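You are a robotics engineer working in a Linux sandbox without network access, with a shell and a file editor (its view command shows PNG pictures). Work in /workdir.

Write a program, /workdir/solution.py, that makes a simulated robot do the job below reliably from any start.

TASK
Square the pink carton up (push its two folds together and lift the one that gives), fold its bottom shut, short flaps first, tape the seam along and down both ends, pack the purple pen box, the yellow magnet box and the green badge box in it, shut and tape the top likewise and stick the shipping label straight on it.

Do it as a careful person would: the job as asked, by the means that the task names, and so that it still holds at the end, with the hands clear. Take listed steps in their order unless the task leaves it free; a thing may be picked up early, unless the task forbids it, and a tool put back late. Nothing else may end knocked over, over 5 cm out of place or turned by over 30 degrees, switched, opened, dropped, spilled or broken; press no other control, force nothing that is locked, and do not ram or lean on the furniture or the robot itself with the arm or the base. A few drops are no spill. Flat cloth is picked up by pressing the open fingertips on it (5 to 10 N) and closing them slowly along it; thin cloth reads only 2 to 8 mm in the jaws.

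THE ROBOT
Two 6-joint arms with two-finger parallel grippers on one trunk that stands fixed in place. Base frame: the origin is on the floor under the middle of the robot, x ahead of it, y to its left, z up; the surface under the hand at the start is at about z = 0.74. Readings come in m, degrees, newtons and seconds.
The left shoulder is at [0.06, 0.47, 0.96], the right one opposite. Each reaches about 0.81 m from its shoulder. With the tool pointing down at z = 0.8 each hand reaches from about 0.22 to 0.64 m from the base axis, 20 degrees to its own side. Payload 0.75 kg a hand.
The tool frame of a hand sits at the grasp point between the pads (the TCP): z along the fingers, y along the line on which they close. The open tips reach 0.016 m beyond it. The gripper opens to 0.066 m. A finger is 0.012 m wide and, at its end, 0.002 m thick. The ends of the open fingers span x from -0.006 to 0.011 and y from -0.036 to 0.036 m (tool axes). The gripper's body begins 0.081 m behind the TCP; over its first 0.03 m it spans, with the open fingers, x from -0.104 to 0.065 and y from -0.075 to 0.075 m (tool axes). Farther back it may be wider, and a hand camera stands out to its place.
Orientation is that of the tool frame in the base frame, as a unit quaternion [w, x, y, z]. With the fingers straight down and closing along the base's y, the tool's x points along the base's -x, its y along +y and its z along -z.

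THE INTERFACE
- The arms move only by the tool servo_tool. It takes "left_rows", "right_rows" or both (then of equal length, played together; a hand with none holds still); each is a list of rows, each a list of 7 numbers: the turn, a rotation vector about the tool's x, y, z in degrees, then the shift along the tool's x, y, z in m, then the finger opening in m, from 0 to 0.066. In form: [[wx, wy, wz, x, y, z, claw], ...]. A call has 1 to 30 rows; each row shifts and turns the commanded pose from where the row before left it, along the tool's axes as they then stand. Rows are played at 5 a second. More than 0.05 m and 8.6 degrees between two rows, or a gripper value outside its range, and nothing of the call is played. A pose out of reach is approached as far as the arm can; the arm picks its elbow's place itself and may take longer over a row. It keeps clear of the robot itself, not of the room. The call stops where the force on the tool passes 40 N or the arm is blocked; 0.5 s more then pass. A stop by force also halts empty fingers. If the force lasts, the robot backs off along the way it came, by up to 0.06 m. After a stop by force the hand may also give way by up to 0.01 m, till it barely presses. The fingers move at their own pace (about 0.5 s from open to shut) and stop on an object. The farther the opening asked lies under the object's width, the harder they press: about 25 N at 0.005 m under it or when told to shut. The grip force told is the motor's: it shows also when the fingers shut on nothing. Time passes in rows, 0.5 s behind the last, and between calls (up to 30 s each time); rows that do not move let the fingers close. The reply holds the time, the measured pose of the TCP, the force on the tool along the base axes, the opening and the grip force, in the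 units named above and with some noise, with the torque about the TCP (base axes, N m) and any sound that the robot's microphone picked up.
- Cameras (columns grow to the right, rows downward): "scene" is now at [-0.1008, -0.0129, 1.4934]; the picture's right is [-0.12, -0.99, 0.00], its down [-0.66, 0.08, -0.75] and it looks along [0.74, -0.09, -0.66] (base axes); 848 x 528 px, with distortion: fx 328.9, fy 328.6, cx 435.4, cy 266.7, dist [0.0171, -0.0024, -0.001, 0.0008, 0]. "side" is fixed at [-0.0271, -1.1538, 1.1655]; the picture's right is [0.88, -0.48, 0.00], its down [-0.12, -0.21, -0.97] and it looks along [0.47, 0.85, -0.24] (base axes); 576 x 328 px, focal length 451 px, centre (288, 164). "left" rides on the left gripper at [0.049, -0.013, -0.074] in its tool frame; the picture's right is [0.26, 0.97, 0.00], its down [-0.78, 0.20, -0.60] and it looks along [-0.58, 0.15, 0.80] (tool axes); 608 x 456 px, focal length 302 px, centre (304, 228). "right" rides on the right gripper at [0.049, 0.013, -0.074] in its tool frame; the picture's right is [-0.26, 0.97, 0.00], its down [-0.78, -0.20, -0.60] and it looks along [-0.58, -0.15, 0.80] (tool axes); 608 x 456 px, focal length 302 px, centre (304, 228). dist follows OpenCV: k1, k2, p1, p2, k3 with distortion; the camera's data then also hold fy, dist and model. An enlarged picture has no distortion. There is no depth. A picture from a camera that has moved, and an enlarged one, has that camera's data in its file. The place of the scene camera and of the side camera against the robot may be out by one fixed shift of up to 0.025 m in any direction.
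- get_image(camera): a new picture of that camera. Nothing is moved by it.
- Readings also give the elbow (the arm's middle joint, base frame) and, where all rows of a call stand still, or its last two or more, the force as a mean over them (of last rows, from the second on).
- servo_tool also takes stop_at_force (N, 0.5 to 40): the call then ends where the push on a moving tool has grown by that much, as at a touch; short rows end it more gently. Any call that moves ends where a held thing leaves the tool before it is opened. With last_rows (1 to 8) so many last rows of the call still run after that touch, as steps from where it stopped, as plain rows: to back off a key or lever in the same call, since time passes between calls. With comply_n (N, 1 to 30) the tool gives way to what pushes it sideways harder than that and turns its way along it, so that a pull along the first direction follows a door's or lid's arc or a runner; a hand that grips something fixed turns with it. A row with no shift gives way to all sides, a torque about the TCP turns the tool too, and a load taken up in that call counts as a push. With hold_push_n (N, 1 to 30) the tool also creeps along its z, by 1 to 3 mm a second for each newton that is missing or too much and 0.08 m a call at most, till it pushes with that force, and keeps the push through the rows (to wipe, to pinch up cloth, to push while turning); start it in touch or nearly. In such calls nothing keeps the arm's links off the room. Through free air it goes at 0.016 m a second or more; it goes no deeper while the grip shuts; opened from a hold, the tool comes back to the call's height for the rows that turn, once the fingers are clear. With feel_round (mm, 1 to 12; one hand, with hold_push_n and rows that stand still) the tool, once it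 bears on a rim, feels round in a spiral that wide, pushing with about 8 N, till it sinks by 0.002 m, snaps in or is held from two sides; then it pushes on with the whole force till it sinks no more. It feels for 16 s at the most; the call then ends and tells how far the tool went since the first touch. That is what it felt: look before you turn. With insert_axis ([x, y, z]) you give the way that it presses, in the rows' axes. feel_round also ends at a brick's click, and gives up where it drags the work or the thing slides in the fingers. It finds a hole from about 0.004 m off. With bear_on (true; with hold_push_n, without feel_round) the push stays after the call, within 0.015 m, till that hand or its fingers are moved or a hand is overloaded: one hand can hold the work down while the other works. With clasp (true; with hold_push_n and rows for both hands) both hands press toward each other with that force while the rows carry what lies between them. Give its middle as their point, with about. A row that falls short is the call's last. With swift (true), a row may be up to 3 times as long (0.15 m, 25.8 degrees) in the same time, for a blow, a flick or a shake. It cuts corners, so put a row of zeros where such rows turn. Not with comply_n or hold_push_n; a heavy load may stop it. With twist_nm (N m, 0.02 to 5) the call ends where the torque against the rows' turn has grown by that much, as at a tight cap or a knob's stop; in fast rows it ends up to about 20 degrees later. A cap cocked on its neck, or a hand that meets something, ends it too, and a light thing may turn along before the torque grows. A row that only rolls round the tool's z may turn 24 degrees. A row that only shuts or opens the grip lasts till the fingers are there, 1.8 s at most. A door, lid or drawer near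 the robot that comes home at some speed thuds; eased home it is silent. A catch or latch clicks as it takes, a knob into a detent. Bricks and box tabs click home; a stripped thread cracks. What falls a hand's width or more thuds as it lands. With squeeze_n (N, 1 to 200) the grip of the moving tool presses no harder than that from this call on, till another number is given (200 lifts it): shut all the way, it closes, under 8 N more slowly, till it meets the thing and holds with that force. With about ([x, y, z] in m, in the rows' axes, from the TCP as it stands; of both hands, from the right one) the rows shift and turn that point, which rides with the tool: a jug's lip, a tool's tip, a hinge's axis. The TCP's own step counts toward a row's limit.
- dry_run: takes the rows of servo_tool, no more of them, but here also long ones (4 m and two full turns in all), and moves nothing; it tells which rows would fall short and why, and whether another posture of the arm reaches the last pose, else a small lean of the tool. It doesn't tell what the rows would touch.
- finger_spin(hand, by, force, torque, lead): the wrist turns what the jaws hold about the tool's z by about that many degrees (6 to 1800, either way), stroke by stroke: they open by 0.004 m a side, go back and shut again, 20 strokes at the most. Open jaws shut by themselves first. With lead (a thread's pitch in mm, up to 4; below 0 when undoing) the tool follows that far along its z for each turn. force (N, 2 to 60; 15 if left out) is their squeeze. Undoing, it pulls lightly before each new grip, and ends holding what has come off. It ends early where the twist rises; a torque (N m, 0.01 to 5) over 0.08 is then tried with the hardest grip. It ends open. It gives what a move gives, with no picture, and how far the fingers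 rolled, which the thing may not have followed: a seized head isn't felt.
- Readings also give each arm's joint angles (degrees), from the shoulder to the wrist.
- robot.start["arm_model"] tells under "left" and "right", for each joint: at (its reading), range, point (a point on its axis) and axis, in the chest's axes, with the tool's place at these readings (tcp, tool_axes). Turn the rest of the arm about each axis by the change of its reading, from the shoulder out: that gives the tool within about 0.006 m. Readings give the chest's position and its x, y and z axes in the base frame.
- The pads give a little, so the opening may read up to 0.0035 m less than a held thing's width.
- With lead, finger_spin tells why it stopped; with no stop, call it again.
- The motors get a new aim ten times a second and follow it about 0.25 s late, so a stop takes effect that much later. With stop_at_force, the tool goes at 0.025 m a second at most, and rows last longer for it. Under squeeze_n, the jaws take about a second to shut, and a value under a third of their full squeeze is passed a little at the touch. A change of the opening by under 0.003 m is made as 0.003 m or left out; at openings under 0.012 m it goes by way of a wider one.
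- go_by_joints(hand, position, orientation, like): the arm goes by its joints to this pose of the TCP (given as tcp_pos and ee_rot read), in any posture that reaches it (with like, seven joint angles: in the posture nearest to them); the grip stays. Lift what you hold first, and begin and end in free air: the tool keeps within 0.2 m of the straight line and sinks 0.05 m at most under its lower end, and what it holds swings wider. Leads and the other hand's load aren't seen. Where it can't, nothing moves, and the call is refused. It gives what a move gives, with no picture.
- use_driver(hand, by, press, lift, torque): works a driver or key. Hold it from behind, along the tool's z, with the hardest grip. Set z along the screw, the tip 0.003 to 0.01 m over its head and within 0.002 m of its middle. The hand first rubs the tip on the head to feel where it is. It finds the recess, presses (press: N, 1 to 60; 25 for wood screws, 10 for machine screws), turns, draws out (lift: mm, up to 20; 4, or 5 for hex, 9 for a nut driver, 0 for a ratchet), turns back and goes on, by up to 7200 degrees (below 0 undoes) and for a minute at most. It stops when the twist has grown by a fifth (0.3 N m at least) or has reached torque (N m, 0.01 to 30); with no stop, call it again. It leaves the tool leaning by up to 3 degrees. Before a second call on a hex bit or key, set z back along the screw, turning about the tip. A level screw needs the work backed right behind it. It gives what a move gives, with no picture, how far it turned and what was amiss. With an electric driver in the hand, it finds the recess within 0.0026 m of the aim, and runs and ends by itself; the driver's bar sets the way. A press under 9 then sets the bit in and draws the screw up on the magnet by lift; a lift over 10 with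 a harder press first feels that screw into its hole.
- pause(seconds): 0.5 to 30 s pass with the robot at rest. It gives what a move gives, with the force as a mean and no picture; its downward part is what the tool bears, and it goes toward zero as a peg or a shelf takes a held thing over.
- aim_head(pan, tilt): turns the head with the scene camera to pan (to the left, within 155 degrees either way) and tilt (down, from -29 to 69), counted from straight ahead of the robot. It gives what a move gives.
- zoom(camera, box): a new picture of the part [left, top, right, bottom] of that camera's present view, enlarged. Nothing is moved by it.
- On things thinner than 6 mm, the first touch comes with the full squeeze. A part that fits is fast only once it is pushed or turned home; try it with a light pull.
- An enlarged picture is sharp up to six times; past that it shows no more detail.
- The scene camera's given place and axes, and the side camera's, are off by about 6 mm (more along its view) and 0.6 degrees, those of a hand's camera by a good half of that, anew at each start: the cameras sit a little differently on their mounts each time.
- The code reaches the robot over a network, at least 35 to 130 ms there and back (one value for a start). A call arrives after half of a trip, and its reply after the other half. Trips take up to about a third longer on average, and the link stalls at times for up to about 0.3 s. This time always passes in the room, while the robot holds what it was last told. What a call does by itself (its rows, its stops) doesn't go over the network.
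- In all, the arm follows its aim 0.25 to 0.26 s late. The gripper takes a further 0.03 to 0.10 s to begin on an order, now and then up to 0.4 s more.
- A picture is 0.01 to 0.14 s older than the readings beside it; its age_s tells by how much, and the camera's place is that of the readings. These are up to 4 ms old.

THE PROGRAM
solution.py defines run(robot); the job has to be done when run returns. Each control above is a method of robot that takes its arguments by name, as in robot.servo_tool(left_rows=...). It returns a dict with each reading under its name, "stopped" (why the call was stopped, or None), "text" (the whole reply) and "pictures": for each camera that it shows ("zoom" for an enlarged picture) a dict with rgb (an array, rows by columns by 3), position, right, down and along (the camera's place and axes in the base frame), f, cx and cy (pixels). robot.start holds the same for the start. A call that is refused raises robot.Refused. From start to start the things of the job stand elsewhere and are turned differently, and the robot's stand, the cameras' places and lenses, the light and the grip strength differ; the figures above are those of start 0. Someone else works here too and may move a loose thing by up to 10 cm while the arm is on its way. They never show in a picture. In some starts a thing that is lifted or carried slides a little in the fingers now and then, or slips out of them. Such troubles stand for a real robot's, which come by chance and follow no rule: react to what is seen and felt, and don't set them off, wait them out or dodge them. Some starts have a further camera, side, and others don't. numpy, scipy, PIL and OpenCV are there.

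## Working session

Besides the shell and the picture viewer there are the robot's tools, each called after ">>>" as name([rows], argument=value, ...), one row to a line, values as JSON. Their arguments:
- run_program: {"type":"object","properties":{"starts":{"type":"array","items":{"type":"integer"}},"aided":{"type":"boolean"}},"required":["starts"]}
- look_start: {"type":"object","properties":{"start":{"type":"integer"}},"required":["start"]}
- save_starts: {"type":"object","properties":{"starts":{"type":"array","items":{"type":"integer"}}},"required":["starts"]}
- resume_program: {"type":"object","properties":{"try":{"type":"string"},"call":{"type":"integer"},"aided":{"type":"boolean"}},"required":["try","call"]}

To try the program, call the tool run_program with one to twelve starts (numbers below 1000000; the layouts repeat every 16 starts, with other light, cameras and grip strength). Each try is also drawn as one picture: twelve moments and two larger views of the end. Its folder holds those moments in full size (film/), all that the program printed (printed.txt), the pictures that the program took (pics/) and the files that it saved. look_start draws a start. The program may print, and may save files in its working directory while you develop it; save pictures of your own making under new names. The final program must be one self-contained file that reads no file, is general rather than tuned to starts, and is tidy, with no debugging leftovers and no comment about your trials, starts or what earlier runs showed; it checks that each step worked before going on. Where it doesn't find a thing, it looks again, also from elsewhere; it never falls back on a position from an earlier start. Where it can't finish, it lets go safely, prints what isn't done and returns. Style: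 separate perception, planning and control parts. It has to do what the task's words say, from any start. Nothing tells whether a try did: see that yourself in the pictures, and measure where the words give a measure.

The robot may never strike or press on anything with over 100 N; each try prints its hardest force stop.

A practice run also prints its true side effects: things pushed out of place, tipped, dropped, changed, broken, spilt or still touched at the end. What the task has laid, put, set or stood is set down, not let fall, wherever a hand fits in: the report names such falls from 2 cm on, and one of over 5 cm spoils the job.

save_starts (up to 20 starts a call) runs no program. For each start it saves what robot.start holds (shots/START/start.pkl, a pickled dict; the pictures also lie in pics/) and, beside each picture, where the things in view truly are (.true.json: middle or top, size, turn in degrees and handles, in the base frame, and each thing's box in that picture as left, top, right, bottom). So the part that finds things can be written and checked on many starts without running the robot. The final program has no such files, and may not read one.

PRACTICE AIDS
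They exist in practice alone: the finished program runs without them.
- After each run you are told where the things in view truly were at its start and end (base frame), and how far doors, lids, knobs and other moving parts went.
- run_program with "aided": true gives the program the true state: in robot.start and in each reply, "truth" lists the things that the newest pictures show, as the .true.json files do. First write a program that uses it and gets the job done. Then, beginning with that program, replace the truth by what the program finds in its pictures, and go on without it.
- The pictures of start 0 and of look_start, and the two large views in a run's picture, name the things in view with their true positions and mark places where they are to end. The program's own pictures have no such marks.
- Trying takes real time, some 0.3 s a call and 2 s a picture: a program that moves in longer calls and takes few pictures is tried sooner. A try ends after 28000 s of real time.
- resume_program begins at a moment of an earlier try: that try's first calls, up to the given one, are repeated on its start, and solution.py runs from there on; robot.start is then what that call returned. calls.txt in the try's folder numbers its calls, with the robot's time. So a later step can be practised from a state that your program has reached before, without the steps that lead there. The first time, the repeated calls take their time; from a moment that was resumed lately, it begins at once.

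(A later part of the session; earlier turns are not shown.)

```bash
cd /workdir; sed -n 400,790p dev/job.py
```

```text
        def is_clear():
            self.boxes = self.eyes.boxes(BOXES)
            return not in_the_way()

        def park():
            name = max(in_the_way(), key=lambda name: self.boxes[name].middle[1])
            box, pitch, roll = self.pick(name, 0)
            self.set_down(*plan_parking(box, self.obstacles(name)), pitch, roll)

        self.achieve(is_clear, park, 'the boxes are in the way', 9)

    # ---- squaring up

    def drag(self, flat, goal):
        hands, plans = self.hands, {hand: plan_drag(flat, goal, hand) for hand in HANDS}
        hands.enter(**plans)
        hands.move(**part(plans, 1, 3))
        hands.move(**part(plans, 3, -2), speed=0.06, turn=15)
        hands.move(**part(plans, -2))
        hands.home(*HANDS)

    def pop(self, flat):
        """Push the two folds together, the right one upward, and rock the fingers till that fold gives."""
        hands, u = self.hands, flat.u
        fold = flat.at(-(LENGTH + CARD) / 2, 0, 0.004)
        span = u * (LENGTH + WIDTH + CARD) + Z * 0.005

        def beside(off, above, left_push=(0, 0, 0), right_push=(0, 0, 0)):
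            return {'left': plan_fold(flat, 'left', fold - u * off + Z * above, 10, left_push),
                    'right': plan_fold(flat, 'right', fold + span + u * off + Z * above, 10, right_push)}

        def press(tilt, force, more):
            hands.move(left=plan_fold(flat, 'left', fold, 23.6 + tilt + more, u * force - Z * 5),
                       right=plan_fold(flat, 'right', fold + rot(flat.a, -tilt) @ span, 17.4 - tilt + more, rot(flat.a, -tilt) @ u * -force),
                       speed=0.06, turn=15)
            see('pressed', flat, (tilt, force, more))  # dev
            return np.linalg.norm(hands['right'].tip - hands['left'].tip)

        hands.enter(left=[plan_fold(flat, 'left', fold - u * 0.02 + Z * z, lean) for z, lean in ((0.09, 20), (0, 10), (0, 47))],
                    right=[beside(0.02, z)['right'] for z in (0.09, 0)])
        hands.move(**beside(0.018, 0.015))
        hands.settle(*HANDS)
        hands.move(**beside(0.018, 0, -Z * 3, -Z), speed=0.05)
        hands.move(**beside(0, 0, u * 6 - Z * 3, -u * 6), speed=0.04)
        shut = press(10, 6, -12)
        rocking = [(force, more * sign) for force, sign in ((9, 1), (10.5, -1), (12, 1)) for more in range(-9, 10, 3)]
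        require(any(press(12, force, more) < shut - 0.011 for force, more in rocking), 'the fold does not give')

    def take_corner(self, flat, angle):
        """Put the hands to a tube that is partly open."""
        fold = flat.at(-(LENGTH + CARD) / 2, 0, 0.004)
        left, right = plan_fold(flat, 'left', fold, 38), plan_corner(flat, fold, angle, np.zeros(3))
        plans = {hand: [lifted(way, Z * above - flat.u * HANDS[hand] * 0.025) for above in (0.09, 0)]
                 for hand, way in (('left', left), ('right', right))}
        self.hands.enter(**plans)
        self.hands.move(**part(plans, 1), speed=0.08)
        self.hands.move(left=left, right=right, speed=0.04)

    def open_out(self, flat, first):
        """Lift the fold till the tube is square, and on beyond, so that it springs back no further than square."""
        hands, u = self.hands, flat.u
        fold, slide = flat.at(-(LENGTH + CARD) / 2, 0, 0.004), np.clip(flat.middle[1] + 0.17, 0, 0.08)
        for angle in (angle for angle in (45, 60, 75, 92) if angle > first):
            share = min(1, (angle - first) / (80 - first))
            hands.move(left=plan_fold(flat, 'left', fold + u * slide * share, 38 + 9 * share, u * 5 - Z * 1.5),
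                       right=plan_corner(flat, fold + u * slide * share, angle, -u * 3 - Z * angle / 30), speed=0.08, rest=0)
        fold = fold + u * ((hands['left'].tip - fold) @ u)
        hands.move(right=plan_corner(flat, fold, 94, -u * 2 - Z * 7), speed=0.06)
        see('square', 'left', 'right')  # dev
        hands.move(left=[lifted(hands['left'].way, by) for by in (-u * 0.04, -u * 0.12 + Z * 0.2)])
        hands.move(right=plan_corner(flat, fold, 106, -u - Z * 9), speed=0.05)
        hands.move(right=[plan_corner(flat, fold + u * 0.01, angle, -Z * 8) for angle in (120, 130, 138)], speed=0.06)
        see('overbent', 'right')  # dev
        hands.call('pause', seconds=4)
        hands.move(right=[lifted(plan_corner(flat, fold, angle, 0), (u + Z) * off)
                          for angle, off in ((130, 0.01), (115, 0.02), (100, 0.03), (85, 0.05))], speed=0.1)
        hands.home(*HANDS)

    def square(self):
        goal = Place(np.array([self.front, -0.11, TABLE]), -90)

        def is_square():
            _, self.tube, self.opening = self.eyes.find('carton', find_tube)
            print('   tube', self.tube, self.opening)  # dev
            return self.opening > 72

        def push_and_lift():
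            self.clear_table()
            flat = Place(np.r_[self.tube.at(-WIDTH / 2 * cosd(self.opening))[:2], TABLE], self.tube.yaw)
            if self.opening < 12 and not flat.near(goal, 0.018, 5):
                return self.drag(flat, goal)
            for hand in HANDS:
                self.hands[hand].contact = fold_contact(hand)
            if self.opening < 12:
                self.pop(flat)
            else:
                self.take_corner(flat, self.opening)
            self.open_out(flat, max(25, self.opening))

        self.achieve(is_square, push_and_lift, 'the carton does not stay square', 10)

    def stand_up(self):
        """Square the carton, and stand it on its top flaps."""
        hands, goal = self.hands, self.side_place(ON_FLAPS)
        self.carton, self.flaps = None, {'left': 0, 'right': 0, 'near': 0, 'far': 0}

        def stands():
            self.carton = self.carton and self.eyes.find('carton', lambda view: find_standing(view, goal, self.flaps))
            return bool(self.carton)

        def swing():
            self.square()
            ways = plan_stand_up(self.tube, goal)
            hands.enter(left=ways)
            hands.move(left=ways[1])
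            hands.settle('left')
            hands.move(left=ways[2], speed=0.08)
            hands.fingers('left', SHUT, 15)
            see('flap pinched', 'left')  # dev
            require(hands['left'].gap > 0.0015, 'the fingers have missed the flap')
            self.carton = goal
            hands.move(left=ways[3:8], speed=0.1, turn=30)
            hands.move(left=ways[8], speed=0.03)
            see('stood', 'left')  # dev
            hands.fingers('left', 0.04)
            hands.move(left=ways[9:], speed=0.1)
            hands.home('left')

        self.achieve(stands, swing, 'the carton does not stand')

    # ---- shutting and taping

    def look(self, **flaps):
        """Find the carton and its flaps, which are thought to stand at the given angles."""
        self.carton, self.flaps = self.eyes.carton(self.carton, {**self.flaps, **flaps})
        return self.carton

    def side_place(self, height):
        return Place(np.array([self.front + 0.01, -0.055, height]), -72)

    def bring(self, goal, spread=False):
        """Draw the carton to goal by its long flaps and, if asked, bend them outward; by its walls where they lean in."""
        hands, spreading = self.hands, [spread]

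        def carry():
            plans = {hand: plan_carry(self.carton, goal, hand, float(np.clip(-self.flaps[hand], -10, 35)), spreading[0]) for hand in HANDS}
            take, draw, bend, leave = ({hand: plans[hand][k] for hand in HANDS} for k in range(4))
            hands.enter(**plans)
            hands.move(**take, speed=0.08)
            hands.move(**{hand: Way(grip=SHUT) for hand in HANDS}, rest=5, options={'squeeze_n': 12})
            see('flaps pinched', 'left', 'right')  # dev
            require(all(hands[hand].gap > 0.0015 for hand in HANDS), 'the fingers have missed a flap')
            hands.move(**draw, speed=0.08, turn=25)
            self.carton = goal
            hands.move(**{hand: Way(grip=0.03) for hand in HANDS}, options={'squeeze_n': 200})
            if spreading[0]:
                hands.move(**bend, speed=0.06, rest=8)
                self.flaps.update(left=-15, right=-15)
                spreading[0] = False
            hands.move(**leave, speed=0.08)
            hands.home(*HANDS)

        def slide():
            plans = plan_slide(self.carton, goal)
            hands.enter(**plans)
            hands.move(**part(plans, 1, 2))
            hands.move(**part(plans, 2, 3), speed=0.04)
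            hands.bear(*HANDS)
            hands.move(**part(plans, 3, -2), speed=0.05, turn=20)
            self.carton = goal
            hands.move(**part(plans, -2), speed=0.1)
            hands.home(*HANDS)

        self.achieve(lambda: self.look().near(goal, 0.02, 7) and not spreading[0], lambda: slide() if self.long_flaps_in() else carry(),
                     'the carton cannot be drawn into place')

    def long_flaps_in(self):
        return max(self.flaps['left'], self.flaps['right']) > 25

    def shut_short_flaps(self):
        """Fold both well past shut and hold them there, so that they spring back no further than shut."""
        hands, empty = self.hands, self.carton.middle[2] > UPRIGHT
        self.bring(self.side_place(self.carton.middle[2]), empty or max(self.flaps['left'], self.flaps['right']) > -4)
        ways = {'left': plan_short_flap(self.carton, 'left', 148 if empty else 138), 'right': plan_short_flap(self.carton, 'right', 148)}
        hands.enter(**{hand: [lifted(w[0], Z * 0.04)] + w for hand, w in ways.items()})
        hands.move(**ways, speed=0.06, turn=30)
        see('short flaps', 'left', 'right')  # dev
        hands.call('pause', seconds=25)
        hands.move(**{hand: [lifted(w[5], Z * 0.005), lifted(w[4], Z * 0.02), lifted(w[4], Z * 0.11)] for hand, w in ways.items()}, speed=0.08)
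        hands.home(*HANDS)
        self.look(near=85, far=85)
        require(min(self.flaps['near'], self.flaps['far']) > 55, 'a short flap has stayed open')

    def shut_long_flaps(self):
        """One after the other; in the end the left hand holds both down."""
        hands, carton, empty = self.hands, self.carton, self.carton.middle[2] > UPRIGHT
        plans = {'left': plan_back_stop(carton) if empty else plan_wedge(carton), 'right': plan_first_flap(carton)}
        hands.enter(right=plans['right'], left=plans['left'] + ([] if empty else plan_climb(carton)) + plan_second_flap(carton) + plan_straddle(carton))
        hands.move(**part(plans, 1, 3), speed=0.06)
        if not empty:
            sunk = hands.bear('left')
            plans['left'] = [way._replace(p=way.p + sunk) for way in plans['left']]
        hands.move(**part(plans, 3), speed=0.06)
        see('first flap', 'left', 'right')  # dev
        require(np.linalg.norm(hands['right'].miss) < 0.025, 'the right flap has jammed')
        require(self.look(right=90).near(carton, 0.03, 10), 'the carton has slid away from the hand')
        carton, held = self.carton, hands['right'].way
        hands.move(left=plans['left'][1] if empty else plan_climb(carton))
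        hands.move(left=plan_second_flap(carton), right=[held._replace(push=held.push + carton.a * brace) for brace in (0, 1.5, 3.5, 2, 0)], speed=0.05)
        see('second flap', 'left', 'right')  # dev
        require(np.linalg.norm(hands['left'].miss) < 0.025, 'the left flap has jammed')
        hands.call('pause', seconds=5)
        straddle = plan_straddle(self.look(left=90))
        hands.move(left=straddle[:-2], speed=0.1)
        hands.settle('left')
        hands.move(left=straddle[-2:], speed=0.05)
        hands.move(right=[lifted(held, Z * 0.01), lifted(held, Z * 0.1 - carton.a * 0.06)])
        hands.home('right')
        see('straddle', 'left')  # dev
        self.look()
        require(min(self.flaps['left'], self.flaps['right']) > 65, 'a long flap has sprung open')

    def tape(self):
        hands, gun, carton = self.hands, self.gun, self.carton
        try:
            gun.take(carton)
            gun.up_far_end()
            gun.along_top(0.065, 0.03)
            beside = plan_side_hold(carton)
            hands.move(left=beside[:-1], speed=0.12)
            hands.move(left=beside[-1], speed=0.05)
            gun.along_top(-0.01, -0.05, -0.09)
            gun.down_near_end()
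        finally:
            if gun.held:
                gun.put_back()

    def tidy_gun(self):
        self.achieve(self.gun.is_in_place, lambda: self.gun.fetch(self.look()), 'the tape gun cannot be brought to its place', 6)

    def seal(self):
        """Shut the flaps that point up, the short ones first, and tape the seam."""
        def is_sealed():
            carton = self.look()
            view = self.eyes.view(carton.middle, 0.18)
            share = seam_tape(view, carton)
            if share < 0.15:
                self.flaps.update({side: min(self.flaps[side], 50) for side in HANDS})
                self.look()
            return (share > 0.95 and end_is_taped(view, carton, -1)
                    and end_is_taped(hand_look(self.hands, self.eyes, 'right', plan_far_look(carton)), carton, 1))

        def shut_and_tape():
            self.tidy_gun()
            if not self.long_flaps_in():
                self.shut_short_flaps()
                see('mark', 'short')  # dev
            self.bring(Place(np.array([self.front, -0.105, self.carton.middle[2]]), -23))
            see('mark', 'work')  # dev
            self.shut_long_flaps()
            see('mark', 'long')  # dev
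            self.tape()

        self.achieve(is_sealed, shut_and_tape, 'the seam is not taped', 11)

    # ---- packing and labelling

    def turn_over(self):
        hands, goal = self.hands, Place(np.array([self.front - 0.015, 0, UPRIGHT]), -20)

        def is_turned():
            carton = self.look()
            return seam_tape(self.eyes.view(carton.middle, 0.18), carton) < 0.4

        def clasp_and_turn():
            self.tidy_gun()
            self.clear_table()
            carton = self.look()
            plans = {hand: plan_turn_over(carton, goal, hand) for hand in HANDS}
            hands.enter(**plans)
            hands.move(**part(plans, 1, 2))
            hands.settle(*HANDS)
            hands.move(**part(plans, 2, 3), speed=0.04)
            hands.bear(*HANDS)
            see('clasped', 'left', 'right')  # dev
            hands.move(**part(plans, 3, -3), speed=0.08, turn=30)
            hands.move(**part(plans, -3, -2), speed=0.03)
            see('turned', 'left', 'right')  # dev
            hands.move(**part(plans, -2), speed=0.1)
            hands.home(*HANDS)

        self.achieve(is_turned, clasp_and_turn, 'the carton cannot be turned over', 3)
        self.carton, self.flaps = goal, dict.fromkeys(self.flaps, 0)
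        self.bring(goal._replace(middle=goal.middle + Y * 0.015), True)

    def pack(self, name):
        hands, eyes = self.hands, self.eyes

        def is_packed():
            finder = partial(find_packed, carton=self.look(), name=name)
            self.boxes[name] = (finder(eyes.view(*eyes.WHOLE))
                                or finder(hand_look(hands, eyes, 'right', plan_overlook('right', self.carton.middle, 0.08)))
                                or eyes.find(f'{name} box', finder))
            return self.boxes[name] is True

        def put_in():
            carton, size = self.carton, self.boxes[name].size
            ways = [plan_packing(carton, name, size, above) for above in (0.21, 0.11, 0.07, 0.02)]
            box, pitch, roll = self.pick(name, PACKING[name][2], ways)
            width = hands['left'].gap
            try:
                hands.move(left=[plan_box_grip(box, pitch, roll, 0.21)] + ways[:2], turn=50)
                hands.settle('left')
                hands.move(left=ways[2:] + [plan_packing(carton, name, size, -0.002, 1.5)], speed=0.06)
                see('box in', 'left')  # dev
                require(hands['left'].miss[2] < 0.012, f'the {name} box does not go down')
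            except Trouble:
                if hands['left'].gap > width - 0.008:
                    self.set_down(box, 0.21, pitch, roll)
                raise
            hands.fingers('left', min(OPEN, width + 0.014))
            hands.move(left=ways[::-1], speed=0.1)
            hands.home('left')

        self.achieve(is_packed, put_in, f'the {name} box is not in the carton', 6)
        del self.boxes[name]

    def stick_label(self):
        hands = self.hands

        def is_stuck():
            top = self.look().middle[2] + LID
            view = self.eyes.view(self.carton.middle, 0.18)
            self.stuck = find_label(view, view.masks['pink'], top)
            print('   label on carton', self.stuck, self.carton)  # dev
            return self.stuck is not None

        def smooth(spot, meanwhile=lambda: None):
            """Press its far end on, then its middle while something else is done, and then its near end."""
            hands.enter(right=[plan_smoothing(spot, 0.04, 0.08), plan_smoothing(spot, -0.04, 0)])
            for u in (0.04, 0, -0.04):
                hands.move(right=[plan_smoothing(spot, u, 0.018), plan_smoothing(spot, u, 0, 6)], speed=0.06, rest=3)
                hands.bear('right')
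                see('smoothed', 'right')  # dev
                if u == 0:
                    meanwhile()
                hands.move(right=plan_smoothing(spot, u, 0.018), rest=0)
            hands.move(right=plan_smoothing(spot, -0.04, 0.1))
            hands.home('right')

        def let_go(opened, back, up):
            hands.move(left=opened, rest=3)
            hands.move(left=back, speed=0.04)
            hands.move(left=up)
            hands.home('left')

        def peel_and_lay():
            label = self.eyes.find('label', find_fed_label, self.label.at(0.012), 0.13)
            take, peel, lay = plan_labelling(label, self.carton)
            hands.enter(left=take + peel + lay)
            hands.move(left=take[1])
            hands.settle('left')
            hands.move(left=take[2], speed=0.04)
            hands.fingers('left', SHUT)
            see('label pinched', 'left')  # dev
            hands.move(left=peel, speed=0.05)
            hands.move(left=lay[:2])
            left_behind = find_fed_label(self.eyes.view(label.at(0.012), 0.13))
            require(not (left_behind and left_behind.near(label, 0.015, 10)), 'the label has stayed on its feeder')
            hands.settle('left')
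            see('label over', 'left')  # dev
            hands.move(left=lay[2:5], speed=0.03)
            smooth(label_spot(self.carton), partial(let_go, *lay[5:]))

        self.achieve(is_stuck, peel_and_lay, 'the label is not on the carton', 3)
        smooth(self.stuck._replace(yaw=self.carton.yaw))
        require(is_stuck() and abs(wrap(self.stuck.yaw - self.carton.yaw, 180)) < 6, 'the label is askew')


def run(robot):
    job = Job(robot)
    steps = job.steps()
    for k, (_, step) in enumerate(steps):
        try:
            step()
        except Exception as trouble:
            job.withdraw()
            print(f'Stopped: {trouble}. Not done: ' + '; '.join(name for name, _ in steps[k:]) + '.')
            return
    print('The carton is packed, taped and labelled.')
```

```bash
cd /workdir; cat dev/core.py
```

```text
from collections import namedtuple
from functools import partial
from itertools import product

import cv2
import numpy as np
from scipy.spatial.transform import Rotation

X, Y, Z = np.eye(3)
HANDS = {'left': 1, 'right': -1}
OPEN, SHUT, TIP = 0.066, 0.0, 0.016


class Trouble(Exception):
    """A step did not work."""


class Refusal(Trouble):
    """The robot did not begin a move."""


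def require(condition, trouble):
    if not condition:
        raise Trouble(trouble)


# ---------------------------------------------------------------- geometry

def unit(v):
    v = np.asarray(v, float)
    return v / np.linalg.norm(v)


def rot(axis, degrees):
    x, y, z = unit(axis)
    k = np.array([[0, -z, y], [z, 0, -x], [-y, x, 0]])
    a = np.radians(degrees)
    return np.eye(3) + np.sin(a) * k + (1 - np.cos(a)) * k @ k


def sind(a):
    return np.sin(np.radians(a))


def cosd(a):
    return np.cos(np.radians(a))


def wrap(a, period=360):
    return (a + period / 2) % period - period / 2


def heading(v):
    return np.degrees(np.arctan2(v[1], v[0]))


def along(degrees):
    return np.array([cosd(degrees), sind(degrees), 0])


def rotvec(R):
    return Rotation.from_matrix(R).as_rotvec(degrees=True)


def turned(v):
    return Rotation.from_rotvec(v, degrees=True).as_matrix()


def angle_between(A, B):
    return np.linalg.norm(rotvec(A.T @ B))


def slerp(A, B, t):
    return A @ turned(rotvec(A.T @ B) * t)


def frame(z, x=None, y=None):
    """Tool axes with the fingers along z, and x or y as near to the given direction as may be."""
    z = unit(z)
    x = np.cross(y, z) if x is None else np.asarray(x, float)
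    x = unit(x - z * (x @ z))
    return np.column_stack([x, np.cross(z, x), z])


def leaning(direction, lean):
    """Tool axes with the fingers lean degrees from straight down toward direction, the hand's camera below."""
    return frame(direction * sind(lean) - Z * cosd(lean), x=-direction * cosd(lean) - Z * sind(lean))


# -------------------------------------------------------------- kinematics

UPPER_ARM, FOREARM, WRIST, ELBOW_BEND = 0.3059, 0.300, 0.1997, 11.27
JOINT_RANGE = np.array([[-175, 175], [-104, 70], [25, 178], [-175, 175], [-105, 126], [-175, 175]], float)
JOINT_STIFFNESS = np.array([45, 250, 230, 35, 70, 35])     # N m per radian
JOINT_LAG = np.array([0.25, 0.5, 0.45, 0.25, 0.25, 0.25])  # degrees by which friction holds a joint back
LINK_WEIGHTS = (7.5, 4.0, 1.8)                             # N at the elbow, the wrist and the TCP


def shoulder(hand):
    return np.array([0.06, 0.47 * HANDS[hand], 0.96])


def chain(hand, q):
    """The joints' axes, a point on each, and the pose of the TCP."""
    s, base = HANDS[hand], shoulder(hand)
    waist = rot(Z, -s * q[0])
    elbow = base + waist @ rot(Y, q[1] + ELBOW_BEND) @ Z * UPPER_ARM
    arm = waist @ rot(Y, q[1] + q[2])
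    wrist = elbow + arm @ Z * FOREARM
    rolled = arm @ rot(Z, -s * q[3])
    R = rolled @ rot(Y, q[4]) @ rot(Z, -s * q[5])
    axes = np.array([-s * Z, waist @ Y, waist @ Y, -s * arm @ Z, rolled @ Y, -s * R @ Z])
    return axes, np.array([base, base, elbow, wrist, wrist, wrist]), wrist + R @ Z * WRIST, R


def forward(hand, q):
    return chain(hand, q)[2:]


def inverse(hand, p, R, near):
    """The joint angles for a pose, with the wrist turned most like in near; None if it is out of reach."""
    s = HANDS[hand]
    w = p - R @ Z * WRIST - shoulder(hand)
    d = np.linalg.norm(w)
    if not 0.05 < d < UPPER_ARM + FOREARM:
        return None
    upper = np.degrees(np.arccos((UPPER_ARM ** 2 + d * d - FOREARM ** 2) / (2 * UPPER_ARM * d)))
    lower = np.degrees(np.arccos((FOREARM ** 2 + d * d - UPPER_ARM ** 2) / (2 * FOREARM * d)))
    slope = np.degrees(np.arccos(w[2] / d))
    arm = [-s * heading(w), slope - upper - ELBOW_BEND, upper + lower + ELBOW_BEND]
    M = (rot(Z, heading(w)) @ rot(Y, slope + lower)).T @ R
    bend, first, last = np.degrees(np.arccos(np.clip(M[2, 2], -1, 1))), heading(M[:, 2]), heading([-M[2, 0], M[2, 1]])
    options = [np.array(arm + [wrap(-s * (first + flip)), sign * bend, wrap(-s * (last + flip))])
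               for flip, sign in ((0, 1), (180, -1))]
    return min(options, key=lambda q: np.abs(q - near)[3:].sum())


def joint_room(q):
    """Degrees left to the nearest end of a joint's range."""
    return -90.0 if q is None else np.minimum(q - JOINT_RANGE[:, 0], JOINT_RANGE[:, 1] - q).min()


def give(hand, q, loads):
    """Degrees by which the joints yield to the arm's weight and to loads: (point in the tool's axes, force)."""
    axes, points, p, R = chain(hand, q)
    forces = [(at, -weight * Z, joints) for at, weight, joints in zip((points[2], points[3], p), LINK_WEIGHTS, (2, 3, 6))]
    forces += [(p + R @ at, force, 6) for at, force in loads]
    torque = sum((axes * np.cross(at - points, force)).sum(1) * (np.arange(6) < joints) for at, force, joints in forces)
    return np.degrees(torque / JOINT_STIFFNESS)


# ------------------------------------------------------------- arm control

Way = namedtuple('Way', 'p R grip push', defaults=(None, None, None, None))
Way.__doc__ = """Where the TCP is to be, the opening, and the force to be put on what it touches; None keeps a value."""


class Arm:
    """What one arm has been told, and how its soft joints are allowed for."""

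    def __init__(self, hand, reading):
        self.hand, self.offset = hand, np.zeros(6)
        self.read(reading)
        self.grip = OPEN
        self.contact = Z * TIP
        self.load = []
        self.restart()

    def read(self, reading):
        """The joints truly stand by their offsets away from what they read."""
        self.reading = reading
        self.q = np.array(reading[self.hand + '_joint angles'])[[0, 1, 3, 4, 5, 6]] + self.offset
        self.p, self.R = forward(self.hand, self.q)
        self.gap = reading[self.hand + '_finger_gap']
        self.force = np.array(reading.get(self.hand + '_mean force', reading[self.hand + '_force']))  # dev

    def correct(self, offset):
        self.offset = self.offset + offset
        self.read(self.reading)
        self.replan()

    def restart(self):
        """Take the pose that is read for the commanded one, as the robot does at the start and after a stop."""
        w, x, y, z = self.reading[self.hand + '_ee_rot']
        self.aim = self.accepted = (np.array(self.reading[self.hand + '_tcp_pos']), Rotation.from_quat([x, y, z, w]).as_matrix())
        self.replan()

    def replan(self):
        """Let the next move begin where the arm is."""
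        self.way = Way(self.p, self.R, self.grip, np.zeros(3))
        self.joints, self.drag, self.trim = self.q, np.zeros(6), np.zeros(6)

    @property
    def tip(self):
        return self.p + self.R @ self.contact

    @property
    def miss(self):
        """How far the tip is from where it was to be."""
        return self.tip - self.way.p - self.way.R @ self.contact

    def aim_at(self, way):
        """The pose to command so that the arm comes to rest at way."""
        q = inverse(self.hand, way.p, way.R, self.joints)
        require(joint_room(q) >= 0, f'the {self.hand} arm does not reach {np.round(way.p, 3)}')
        self.drag = np.clip(self.drag + (q - self.joints) / 0.4, -1, 1)
        self.joints, self.way = q, way
        wanted = q - give(self.hand, q, self.load + [(self.contact, -way.push)]) + self.drag * JOINT_LAG + self.trim - self.offset
        return forward(self.hand, np.clip(wanted, JOINT_RANGE[:, 0] - [0, 0, 8, 0, 0, 0], JOINT_RANGE[:, 1]))


def filled(way, before):
    return Way(*(old if new is None else new for new, old in zip(Way(*way), before)))


def between(a, b, t):
    return Way(a.p + (b.p - a.p) * t, slerp(a.R, b.R, t), b.grip, a.push + (np.asarray(b.push) - a.push) * t)


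class Arms:
    """Moves both arms through poses in the base frame."""

    ROW_TIME, ROWS_A_CALL, ROW_SHIFT, ROW_TURN = 0.2, 30, 0.048, 8.3

    def __init__(self, robot):
        self.robot = robot
        self.arm = {hand: Arm(hand, robot.start) for hand in HANDS}
        self.sounds = ''

    def __getitem__(self, hand):
        return self.arm[hand]

    def call(self, name, **arguments):
        """Use a control of the robot. No move is meant to end in a stop."""
        try:
            reply = getattr(self.robot, name)(**arguments)
        except self.robot.Refused as refusal:
            for arm in self.arm.values():
                arm.aim = arm.accepted
            raise Refusal(f'the robot refused: {refusal}')
        for arm in self.arm.values():
            if arm.hand + '_tcp_pos' in reply:
                arm.read(reply)
            if reply.get('stopped'):
                arm.restart()
            arm.accepted = arm.aim
        self.sounds += ''.join(line for line in reply['text'].split('\n') if line.startswith('heard'))
        require(not reply.get('stopped'), reply.get('stopped'))
        return reply

    def jump(self, hand, p, R, like, halvings=2):
        """Go by the joints, through free air, to the posture most like the given one; in two legs where one is refused."""
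        arm = self[hand]
        posture = inverse(hand, p, R, np.array(like, float))
        require(posture is not None, f'the {hand} arm does not reach {np.round(p, 3)}')
        arm.joints, arm.trim, arm.drag = posture, np.zeros(6), np.sign(posture - arm.q)
        arm.aim = arm.aim_at(Way(p, R, arm.grip, np.zeros(3)))
        x, y, z, w = Rotation.from_matrix(arm.aim[1]).as_quat().tolist()
        try:
            self.call('go_by_joints', hand=hand, position=arm.aim[0].tolist(), orientation=[w, x, y, z], like=np.insert(posture, 2, 0).tolist())
        except Refusal:
            if not halvings:
                raise
            halfway = (arm.q + posture) / 2
            self.jump(hand, np.r_[(arm.p + p)[:2] / 2, max(arm.p[2], p[2])], forward(hand, halfway)[1], halfway, halvings - 1)
            self.jump(hand, p, R, like, halvings - 1)

    def move(self, speed=0.15, turn=38, rest=1, options=None, **ways):
        """Take each named hand through its list of ways, both in step."""
        ways = {hand: w if isinstance(w, list) else [w] for hand, w in ways.items()}
        aims = {hand: [] for hand in ways}
        for k in range(max(map(len, ways.values()))):
            legs = {hand: (self[hand].way, filled(w[min(k, len(w) - 1)], self[hand].way)) for hand, w in ways.items()}
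            seconds = max(max(np.linalg.norm(b.p - a.p) / speed, angle_between(a.R, b.R) / turn,
                              np.linalg.norm(b.push - a.push) / 10) for a, b in legs.values())
            steps = max(1, int(np.ceil(seconds / self.ROW_TIME - 1e-6)))
            for i in range(1, steps + 1):
                for hand, (a, b) in legs.items():
                    aims[hand].append((*self[hand].aim_at(between(a, b, i / steps)), b.grip))
        self.play({hand: a + a[-1:] * rest for hand, a in aims.items()}, options or {})

    def play(self, aims, options):
        rows = {hand: [] for hand in aims}
        for targets in zip(*aims.values()):
            pairs = [(self[hand], target) for hand, target in zip(aims, targets)]
            parts = int(np.ceil(max(max(np.linalg.norm(p - arm.aim[0]) / self.ROW_SHIFT,
                                        angle_between(arm.aim[1], R) / self.ROW_TURN, 1) for arm, (p, R, _) in pairs)))
            for arm, (p, R, grip) in pairs:
                (p0, R0), step = arm.aim, rotvec(arm.aim[1].T @ R) / parts
                rows[arm.hand] += [[*step.tolist(), *((R0 @ turned(step * i)).T @ (p - p0) / parts).tolist(), float(grip)]
                                   for i in range(parts)]
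                arm.aim, arm.grip = (p, R), grip
        for first in range(0, len(next(iter(rows.values()))), self.ROWS_A_CALL):
            batch = {hand + '_rows': r[first:first + self.ROWS_A_CALL] for hand, r in rows.items()}
            self.call('servo_tool', **batch, **options)

    def settle(self, *hands):
        """In free air: take up what is left between the wanted and the read pose."""
        for hand in hands:
            self[hand].trim += np.clip(self[hand].joints - self[hand].q, -3, 3) * 0.8
        self.move(**{hand: Way() for hand in hands})

    def shift(self, hand, by, **how):
        self.move(**{hand: Way(self[hand].way.p + by)}, **how)

    def fingers(self, hand, opening, squeeze=200):
        self.move(**{hand: Way(grip=opening)}, rest=0, options={'squeeze_n': squeeze})
```

```bash
cd /workdir; sed -n 1,300p dev/plan.py
```

```text
from core import *

# ------------------------------------------------------- the things' shapes

TABLE = 0.74
LENGTH, WIDTH, FLAP, CARD = 0.24, 0.17, 0.085, 0.004
SHORT_HINGE, LONG_HINGE = 0.0465, 0.0515     # from the carton's middle, along its tube
LID = LONG_HINGE + CARD / 2                  # the outside of the shut long flaps
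ON_FLAPS, UPRIGHT = TABLE + FLAP + LONG_HINGE, TABLE + LID    # height of the carton's middle
ROLLER = 0.012
BOXES = {'purple': (0.165, 0.036, 0.03), 'yellow': (0.075, 0.05, 0.032), 'green': (0.055, 0.05, 0.036)}
HAND_SHAPE = np.array([[0, s * 0.036, TIP] for s in (-1, 1)] + [[0, s * 0.076, -0.08] for s in (-1, 1)] + [[0.064, 0, -0.07], [-0.104, 0, -0.09]])
LABEL, FEEDER = (0.114, 0.076), (0.145, 0.12, 0.075)    # the feeder with the label's end that stands out


class Place(namedtuple('Place', 'middle yaw size', defaults=[None])):
    """An upright frame: u along the thing, a across it to the left."""

    @property
    def u(self):
        return along(self.yaw)

    @property
    def a(self):
        return along(self.yaw + 90)

    def at(self, u=0.0, a=0.0, z=0.0):
        return self.middle + self.u * u + self.a * a + Z * z

    def toward(self, other, t):
        return Place(self.middle + (other.middle - self.middle) * t, self.yaw + wrap(other.yaw - self.yaw) * t, self.size)

    def near(self, other, distance, turn, period=360):
        return np.linalg.norm(other.middle - self.middle) < distance and abs(wrap(other.yaw - self.yaw, period)) < turn


# the tape gun, in its own axes: from the roller, x away from the handle, y toward the blade
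GUN_GRIP, GUN_MASS, GUN_WEIGHT = np.array([-0.19, 0.033, -0.004]), np.array([-0.12, 0.045, 0]), 4.5
GUN_ROLL, GUN_HANDLE = np.array([-0.107, 0.0615, 0]), np.array([-0.235, 0.033, 0])
GUN_HEAD, GUN_TAIL = np.array([-0.008, 0.008, 0.008]), np.array([-0.25, 0.033, 0])
GUN_PLATE = np.array([[x, y, -0.028] for x, y in ((-0.185, 0.016), (-0.185, 0.07), (-0.073, 0.07), (0.003, 0.006), (-0.003, -0.004))])
GUN_RESTS = ((0, 0), (0, 180), (22, -90), (6, 90))    # rise of the roller's end and turn about the handle
GUN_LEVEL = 0.029    # of its middle plane, as it lies
GUN_FLEX = 8.5       # degrees by which the handle yields in the fingers, per N m
GUN_PRY = 3400       # degrees by which it turns in a weak grip, per m that it pries the fingers apart
GUN_CREEP = 0.01     # how far it creeps out through them as it is raised
GRIP_AXES = frame([cosd(92), 0, -sind(92)], x=X)


class Hold(namedtuple('Hold', 'grip axes')):
    """The gun's grip point and its axes in the tool's axes."""

    @property
    def roller(self):
        return self.grip - self.axes @ GUN_GRIP

    @property
    def slid(self):
        """How far the gun has slid through the fingers, along its own axes."""
        return self.grip @ self.axes

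    def moved(self, aside, swing, out):
        return Hold(self.grip + self.axes @ rot(Y, swing) @ [out, 0, aside], self.axes @ rot(Y, swing))

    def twisted(self, degrees):
        return Hold(self.grip, self.axes @ rot(Z, degrees))


FRESH_HOLD = Hold(np.zeros(3), GRIP_AXES.T @ rot(Z, -2))


def gun_flex(axes, push):
    """The turn of the gun in the fingers, in its own axes, under its weight and a push of its roller."""
    torque = np.cross(GUN_MASS - GUN_GRIP, axes.T @ -Z * GUN_WEIGHT) + np.cross(-GUN_GRIP, axes.T @ -np.asarray(push, float))
    return rot(Z, GUN_FLEX * torque[2])


def held_gun(hold, p, R, push):
    """The roller and the axes of the gun in a tool at p, R."""
    unloaded = R @ hold.axes
    axes = unloaded @ gun_flex(unloaded, push)
    return p + R @ hold.grip - axes @ GUN_GRIP, axes


# ---------------------------------------------------------------- planning

def tips(point, R, grip=None, push=(0, 0, 0)):
    """The way that puts the fingertips at point."""
    return Way(point - R @ Z * TIP, R, grip, np.array(push, float))


def follow(hand, q, ways):
    """The least room, in degrees, that the joints have along the ways when they begin at q."""
    room = joint_room(q)
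    for a, b in zip(ways, ways[1:]):
        steps = 1 + int(max(np.linalg.norm(b.p - a.p) / 0.03, angle_between(a.R, b.R) / 10))
        for t in np.arange(1, steps + 1) / steps:
            after = inverse(hand, a.p + (b.p - a.p) * t, slerp(a.R, b.R, t), q)
            if after is None:
                return -90.0
            room, q = min(room, joint_room(after), 45 - np.abs(after - q).max(), abs(after[4]) - 4), after
    return room


def best_posture(hand, ways):
    """The joints to begin with that leave most room along the ways, and that room."""
    q = inverse(hand, ways[0].p, ways[0].R, np.array([0, 0, 90, 0, 60, 0]))
    if q is None:
        return None, -90.0
    postures = (q, np.r_[q[:3], wrap(q[3] + 180), -q[4], wrap(q[5] + 180)])
    return max(((q, follow(hand, q, ways)) for q in postures), key=lambda result: min(result[1], 15) + (result[0][4] > 0))


def in_a_row(plan):
    """A plan is a list of ways, or a tuple of such lists, one for each stage."""
    return sum(plan, []) if isinstance(plan, tuple) else plan


def roomiest(hand, plans):
    """The first plan that leaves the joints room enough, or else the one that leaves most."""
    best = None
    for plan in plans:
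        room = best_posture(hand, in_a_row(plan))[1]
        if best is None or room > best[0]:
            best = room, plan
        if room >= 12:
            break
    return best[1]


def lifted(way, by):
    return Way(way.p + by, way.R, way.grip, np.zeros(3))


def plan_retreat(hand, q, back):
    """Back along the fingers, and then up as far as is needed to clear the carton and the arm reaches."""
    p, R = forward(hand, q)
    ways = [Way(p, R)]
    for point in [p - R @ Z * back + Z * 0.01] + [np.r_[(p - R @ Z * back)[:2], z] for z in np.arange(p[2] + 0.06, 1.09, 0.04)]:
        if follow(hand, q, ways + [Way(point, R)]) > 1:
            ways.append(Way(point, R))
    return ways


def flap_point(carton, inward, angle, radius, off=0.0):
    """A point off the outside of the upper flap that shuts toward inward, and the way to push it."""
    long = abs(inward @ carton.a) > 0.5
    hinge = carton.at(z=LONG_HINGE if long else SHORT_HINGE) - inward * ((WIDTH if long else LENGTH) + CARD) / 2
    normal = inward * cosd(angle) - Z * sind(angle)
    return hinge + (Z * cosd(angle) + inward * sind(angle)) * radius - normal * off, normal


def plan_showing(hand, eye):
    """Postures in which the shut fingers show their point to the eye."""
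    s = HANDS[hand]
    for x, y, z, toward, lean in ((0.4, 0.32, 0.85, 180, 20), (0.32, 0.3, 0.93, -70, 80), (0.52, 0.3, 0.87, -90, 45),
                                  (0.42, 0, 0.85, -90, 35), (0.43, -0.01, 0.96, -112, 85), (0.3, 0.05, 1, -95, 45),
                                  (0.36, 0.2, 0.86, 90, 35), (0.46, 0.2, 0.93, -10, 88), (0.3, -0.1, 0.94, -25, 88)):
        point = np.array([x, s * y, z])
        yield tips(point, frame(leaning(along(s * toward), lean) @ Z, x=eye - point), SHUT)


def plan_overlook(hand, point, nearest):
    """The hand points straight down from short of a point, which its camera sees."""
    toward = unit((point - shoulder(hand)) * [1, 1, 0])
    return roomiest(hand, ([Way(np.r_[point[:2], TABLE + 0.255] - toward * (nearest + more), leaning(toward, 0), OPEN)]
                           for more in (0, 0.03, 0.06, 0.1, 0.15)))


def outline(place, step=0.01):
    """Points round a thing's footprint."""
    us, across = (np.linspace(-s / 2, s / 2, int(s / step) + 2) for s in place.size[:2])
    return place.middle + np.array([*product(us, across[[0, -1]]), *product(us[[0, -1]], across)]) @ [place.u, place.a]


def distance_to(points, places):
    """How far the nearest of the points lies outside the things; one whose size has no height reaches up without end."""
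    def outside(place):
        past = np.abs((points - place.middle) @ np.array([place.u, place.a, Z][:len(place.size)]).T) - np.array(place.size) / 2
        return np.linalg.norm(np.maximum(past, 0), axis=1) + np.minimum(past.max(1), 0)
    return min(outside(place).min() for place in places)


def hand_room(way, places):
    """How far the fingers' outsides and the gripper's body keep from the things."""
    fingers = [[0.003 + x * (0.007 + 0.2 * back), y * (way.grip / 2 + 0.003 + 0.35 * back), TIP - back]
               for back in np.arange(0, 0.1, 0.008) for x in (-1, 1) for y in (-1, 1)]
    body = list(product((-0.104, -0.05, 0, 0.065), (-0.075, 0, 0.075), (-0.081, -0.11)))
    return distance_to(way.p + np.array(fingers + body) @ way.R.T, places)


def plan_box_grip(box, pitch, roll=0.0, above=0.0, grip=None):
    """The fingertips on both long sides of a box."""
    return tips(box.at(z=above), rot(box.u, roll) @ leaning(box.u, pitch), grip)


def box_opening(box):
    return min(OPEN, box.size[1] + 0.02)


def choose_box_grip(box, others, pitch):
    """The box's frame turned to suit the left hand, the hand's pitch and roll, as near to upright as may be, and the room it has."""
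    options = []
    for turn, more, roll in product(range(0, 360, 90 if box.size[0] < OPEN - 0.01 else 180),
                                    (0, 8, -8, 16, -16, 24, -24, 36, -36), (0, 5, -5, 10, -10, 20, -20)):
        place = box._replace(yaw=wrap(box.yaw + turn))
        room = hand_room(plan_box_grip(place, pitch + more, roll, 0, box_opening(box)), others)
        cost = abs(more) + 3 * abs(roll) + abs(wrap(place.yaw + 30)) / 10 + 2500 * max(0, 0.008 - room) + 15 * (turn % 180 > 0)
        options.append((cost, (place, pitch + more, roll), room))
    for _, grip, room in sorted(options, key=lambda option: option[0]):
        if best_posture('left', [plan_box_grip(*grip, above) for above in (0.09, 0)])[1] > 8:
            return grip, room
    return None, -np.inf


def place_cost(box, others, place, lift=0.0):
    """A box's new place is to be near, free all round and on the way there, and neither at the table's edge nor far from the left arm."""
    gaps = [distance_to(outline(box.toward(place, t)) + Z * (lift + 0.004 - box.size[2] / 2), others) for t in np.linspace(0, 1, 11)]
    far = np.linalg.norm((place.middle - shoulder('left'))[:2])
    return (np.linalg.norm(place.middle - box.middle) + 4 * lift + 20 * max(0, 0.045 - distance_to(outline(place), others))
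            + 200 * max(0, min(0.015, gaps[0]) - min(gaps)) + 20 * max(0, 0.355 - outline(place)[:, 0].min()) + 10 * max(0, far - 0.55))


def plan_parking(box, others):
    """The best place to the left of the work, and how high to carry the box: over the other boxes, or over the feeder too."""
    places = [Place(np.array([x, y, box.middle[2]]), -15, box.size) for x in np.arange(0.38, 0.6, 0.02) for y in np.arange(0.27, 0.43, 0.025)]
    return min(product(places, (0.055, 0.095)), key=lambda option: place_cost(box, others, *option))


def plan_box_drag(box, others):
    """The left fingertips come down on a box that is hemmed in, and draw it to a better place."""
    def ways(toward, lean):
        def on(place, above, push=(0, 0, 0)):
            return tips(place.at(z=box.size[2] / 2 + above), leaning(along(toward), lean), 0.018, push)
        pull = 2.5 * unit(goal.middle - box.middle) - Z * 7
        return [on(box, 0.09), on(box, 0.015), on(box, 0, -Z * 7), on(box.toward(goal, 0.15), 0, pull), on(goal, 0, pull),
                on(goal, 0, -Z * 5), on(goal, 0.003), on(goal, 0.09)]

    def cost(place):
        return place_cost(box, others, place) - 40 * min(0.025, hand_room(plan_box_grip(place, 0, grip=box_opening(box)), others))

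    goal = min((box._replace(middle=box.middle + along(toward) * far) for toward in range(0, 360, 15) for far in (0.03, 0.05, 0.08, 0.11)), key=cost)
    plans = [ways(box.yaw + swing, lean) for lean in (0, 12, 24, 36) for swing in range(0, 360, 45)]
    return roomiest('left', sorted(plans, key=lambda plan: -min(0.01, *(hand_room(way, others) for way in plan[2:5]))))


def plan_drag(flat, goal, hand):
    """A hand comes down on the flat carton, draws it to goal and rises again."""
    def ways(u, z, swing, lean):
        def on(place, above, push=(0, 0, 0)):
            return tips(place.at(u, 0, z + above), leaning(along(place.yaw + swing), lean), OPEN, push)
        pull = 3 * unit(goal.at(u) - flat.at(u)) - Z * 9
        return [on(flat, 0.09), on(flat, 0.015), on(flat, 0, -Z * 9), *(on(flat.toward(goal, t), 0, pull) for t in (0.1, 0.4, 0.7, 1)),
                on(goal, 0, -Z * 6), on(goal, 0.003), on(goal, 0.09)]
    if hand == 'right':
        return ways(0.2, 0.015, 90, 12)
    return roomiest(hand, (ways(-0.075, 0.011, swing, lean) for swing, lean in ((25, 30), (45, 33), (60, 36), (60, 42))))


def plan_fold(flat, hand, point, lean, push=(0, 0, 0)):
    """Both fingers of a hand against a fold, with the edge of their flanks at point."""
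    s = HANDS[hand]
    R = frame(s * flat.u * sind(lean) - Z * cosd(lean), x=-flat.u)
    p = point - R @ fold_contact(hand)
    lowest = min((p + R @ [x, 0, TIP])[2] for x in (-0.005, 0.01))
    return Way(p + Z * max(0, TABLE - lowest), R, OPEN, np.array(push, float))


def fold_contact(hand):
    """Where a fold meets the fingers' flanks, in the tool's axes."""
    return np.array([-0.005, 0, 0.013] if hand == 'left' else [0.011, 0, 0.008])


def plan_corner(flat, fold, angle, push):
    """The right hand's flanks over the corner that rises as the tube opens to angle from its left fold."""
    lean, up = np.interp(angle, (30, 75, 92), (4, -18, -38)), np.interp(angle, (30, 92), (0, 0.012))
    corner = fold + flat.u * (LENGTH + CARD) + (flat.u * cosd(angle) + Z * sind(angle)) * (WIDTH + CARD)
    way = plan_fold(flat, 'right', corner, lean, push)
    return way._replace(p=way.p - way.R @ [0.31 * up, 0, -up])


def plan_pinch(carton, hand, flare, lean, grip=None, out=0.0, force=0.0):
    """A hand round the edge of the long flap of its side, with the flap turned outward by flare."""
    s = HANDS[hand]
    point, normal = flap_point(carton, -s * carton.a, -flare, FLAP - 0.024)
    R = rot(carton.u, -s * (3 + 0.45 * min(flare, 20))) @ leaning(carton.u, lean)
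    return tips(point - carton.u * (0.07 + s * 0.008) + carton.a * s * out, R, grip, -normal * force)


def plan_carry(carton, goal, hand, flare, bend):
    """A hand's ways to pinch its flap, to draw the carton to goal, and to bend the flap outward and let go."""
    def stages(lean):
        take = plan_pinch(carton, hand, flare, lean)
        draw = [lifted(plan_pinch(carton.toward(goal, t), hand, flare, lean), Z * 0.004) for t in np.linspace(0, 1, 5)]
        bent = [plan_pinch(goal, hand, angle, lean, 0.03, 0.013, angle / 14) for angle in (25, 50) if bend]
        free = plan_pinch(goal, hand, 22 if bend else flare, lean, 0.05)
        return ([lifted(take, Z * 0.05)._replace(grip=OPEN), take], draw + [plan_pinch(goal, hand, flare, lean)],
                bent, [free, lifted(free, Z * 0.05)])
    return roomiest(hand, map(stages, (30, 34, 38, 42) if hand == 'left' else (-5, -15)))
```

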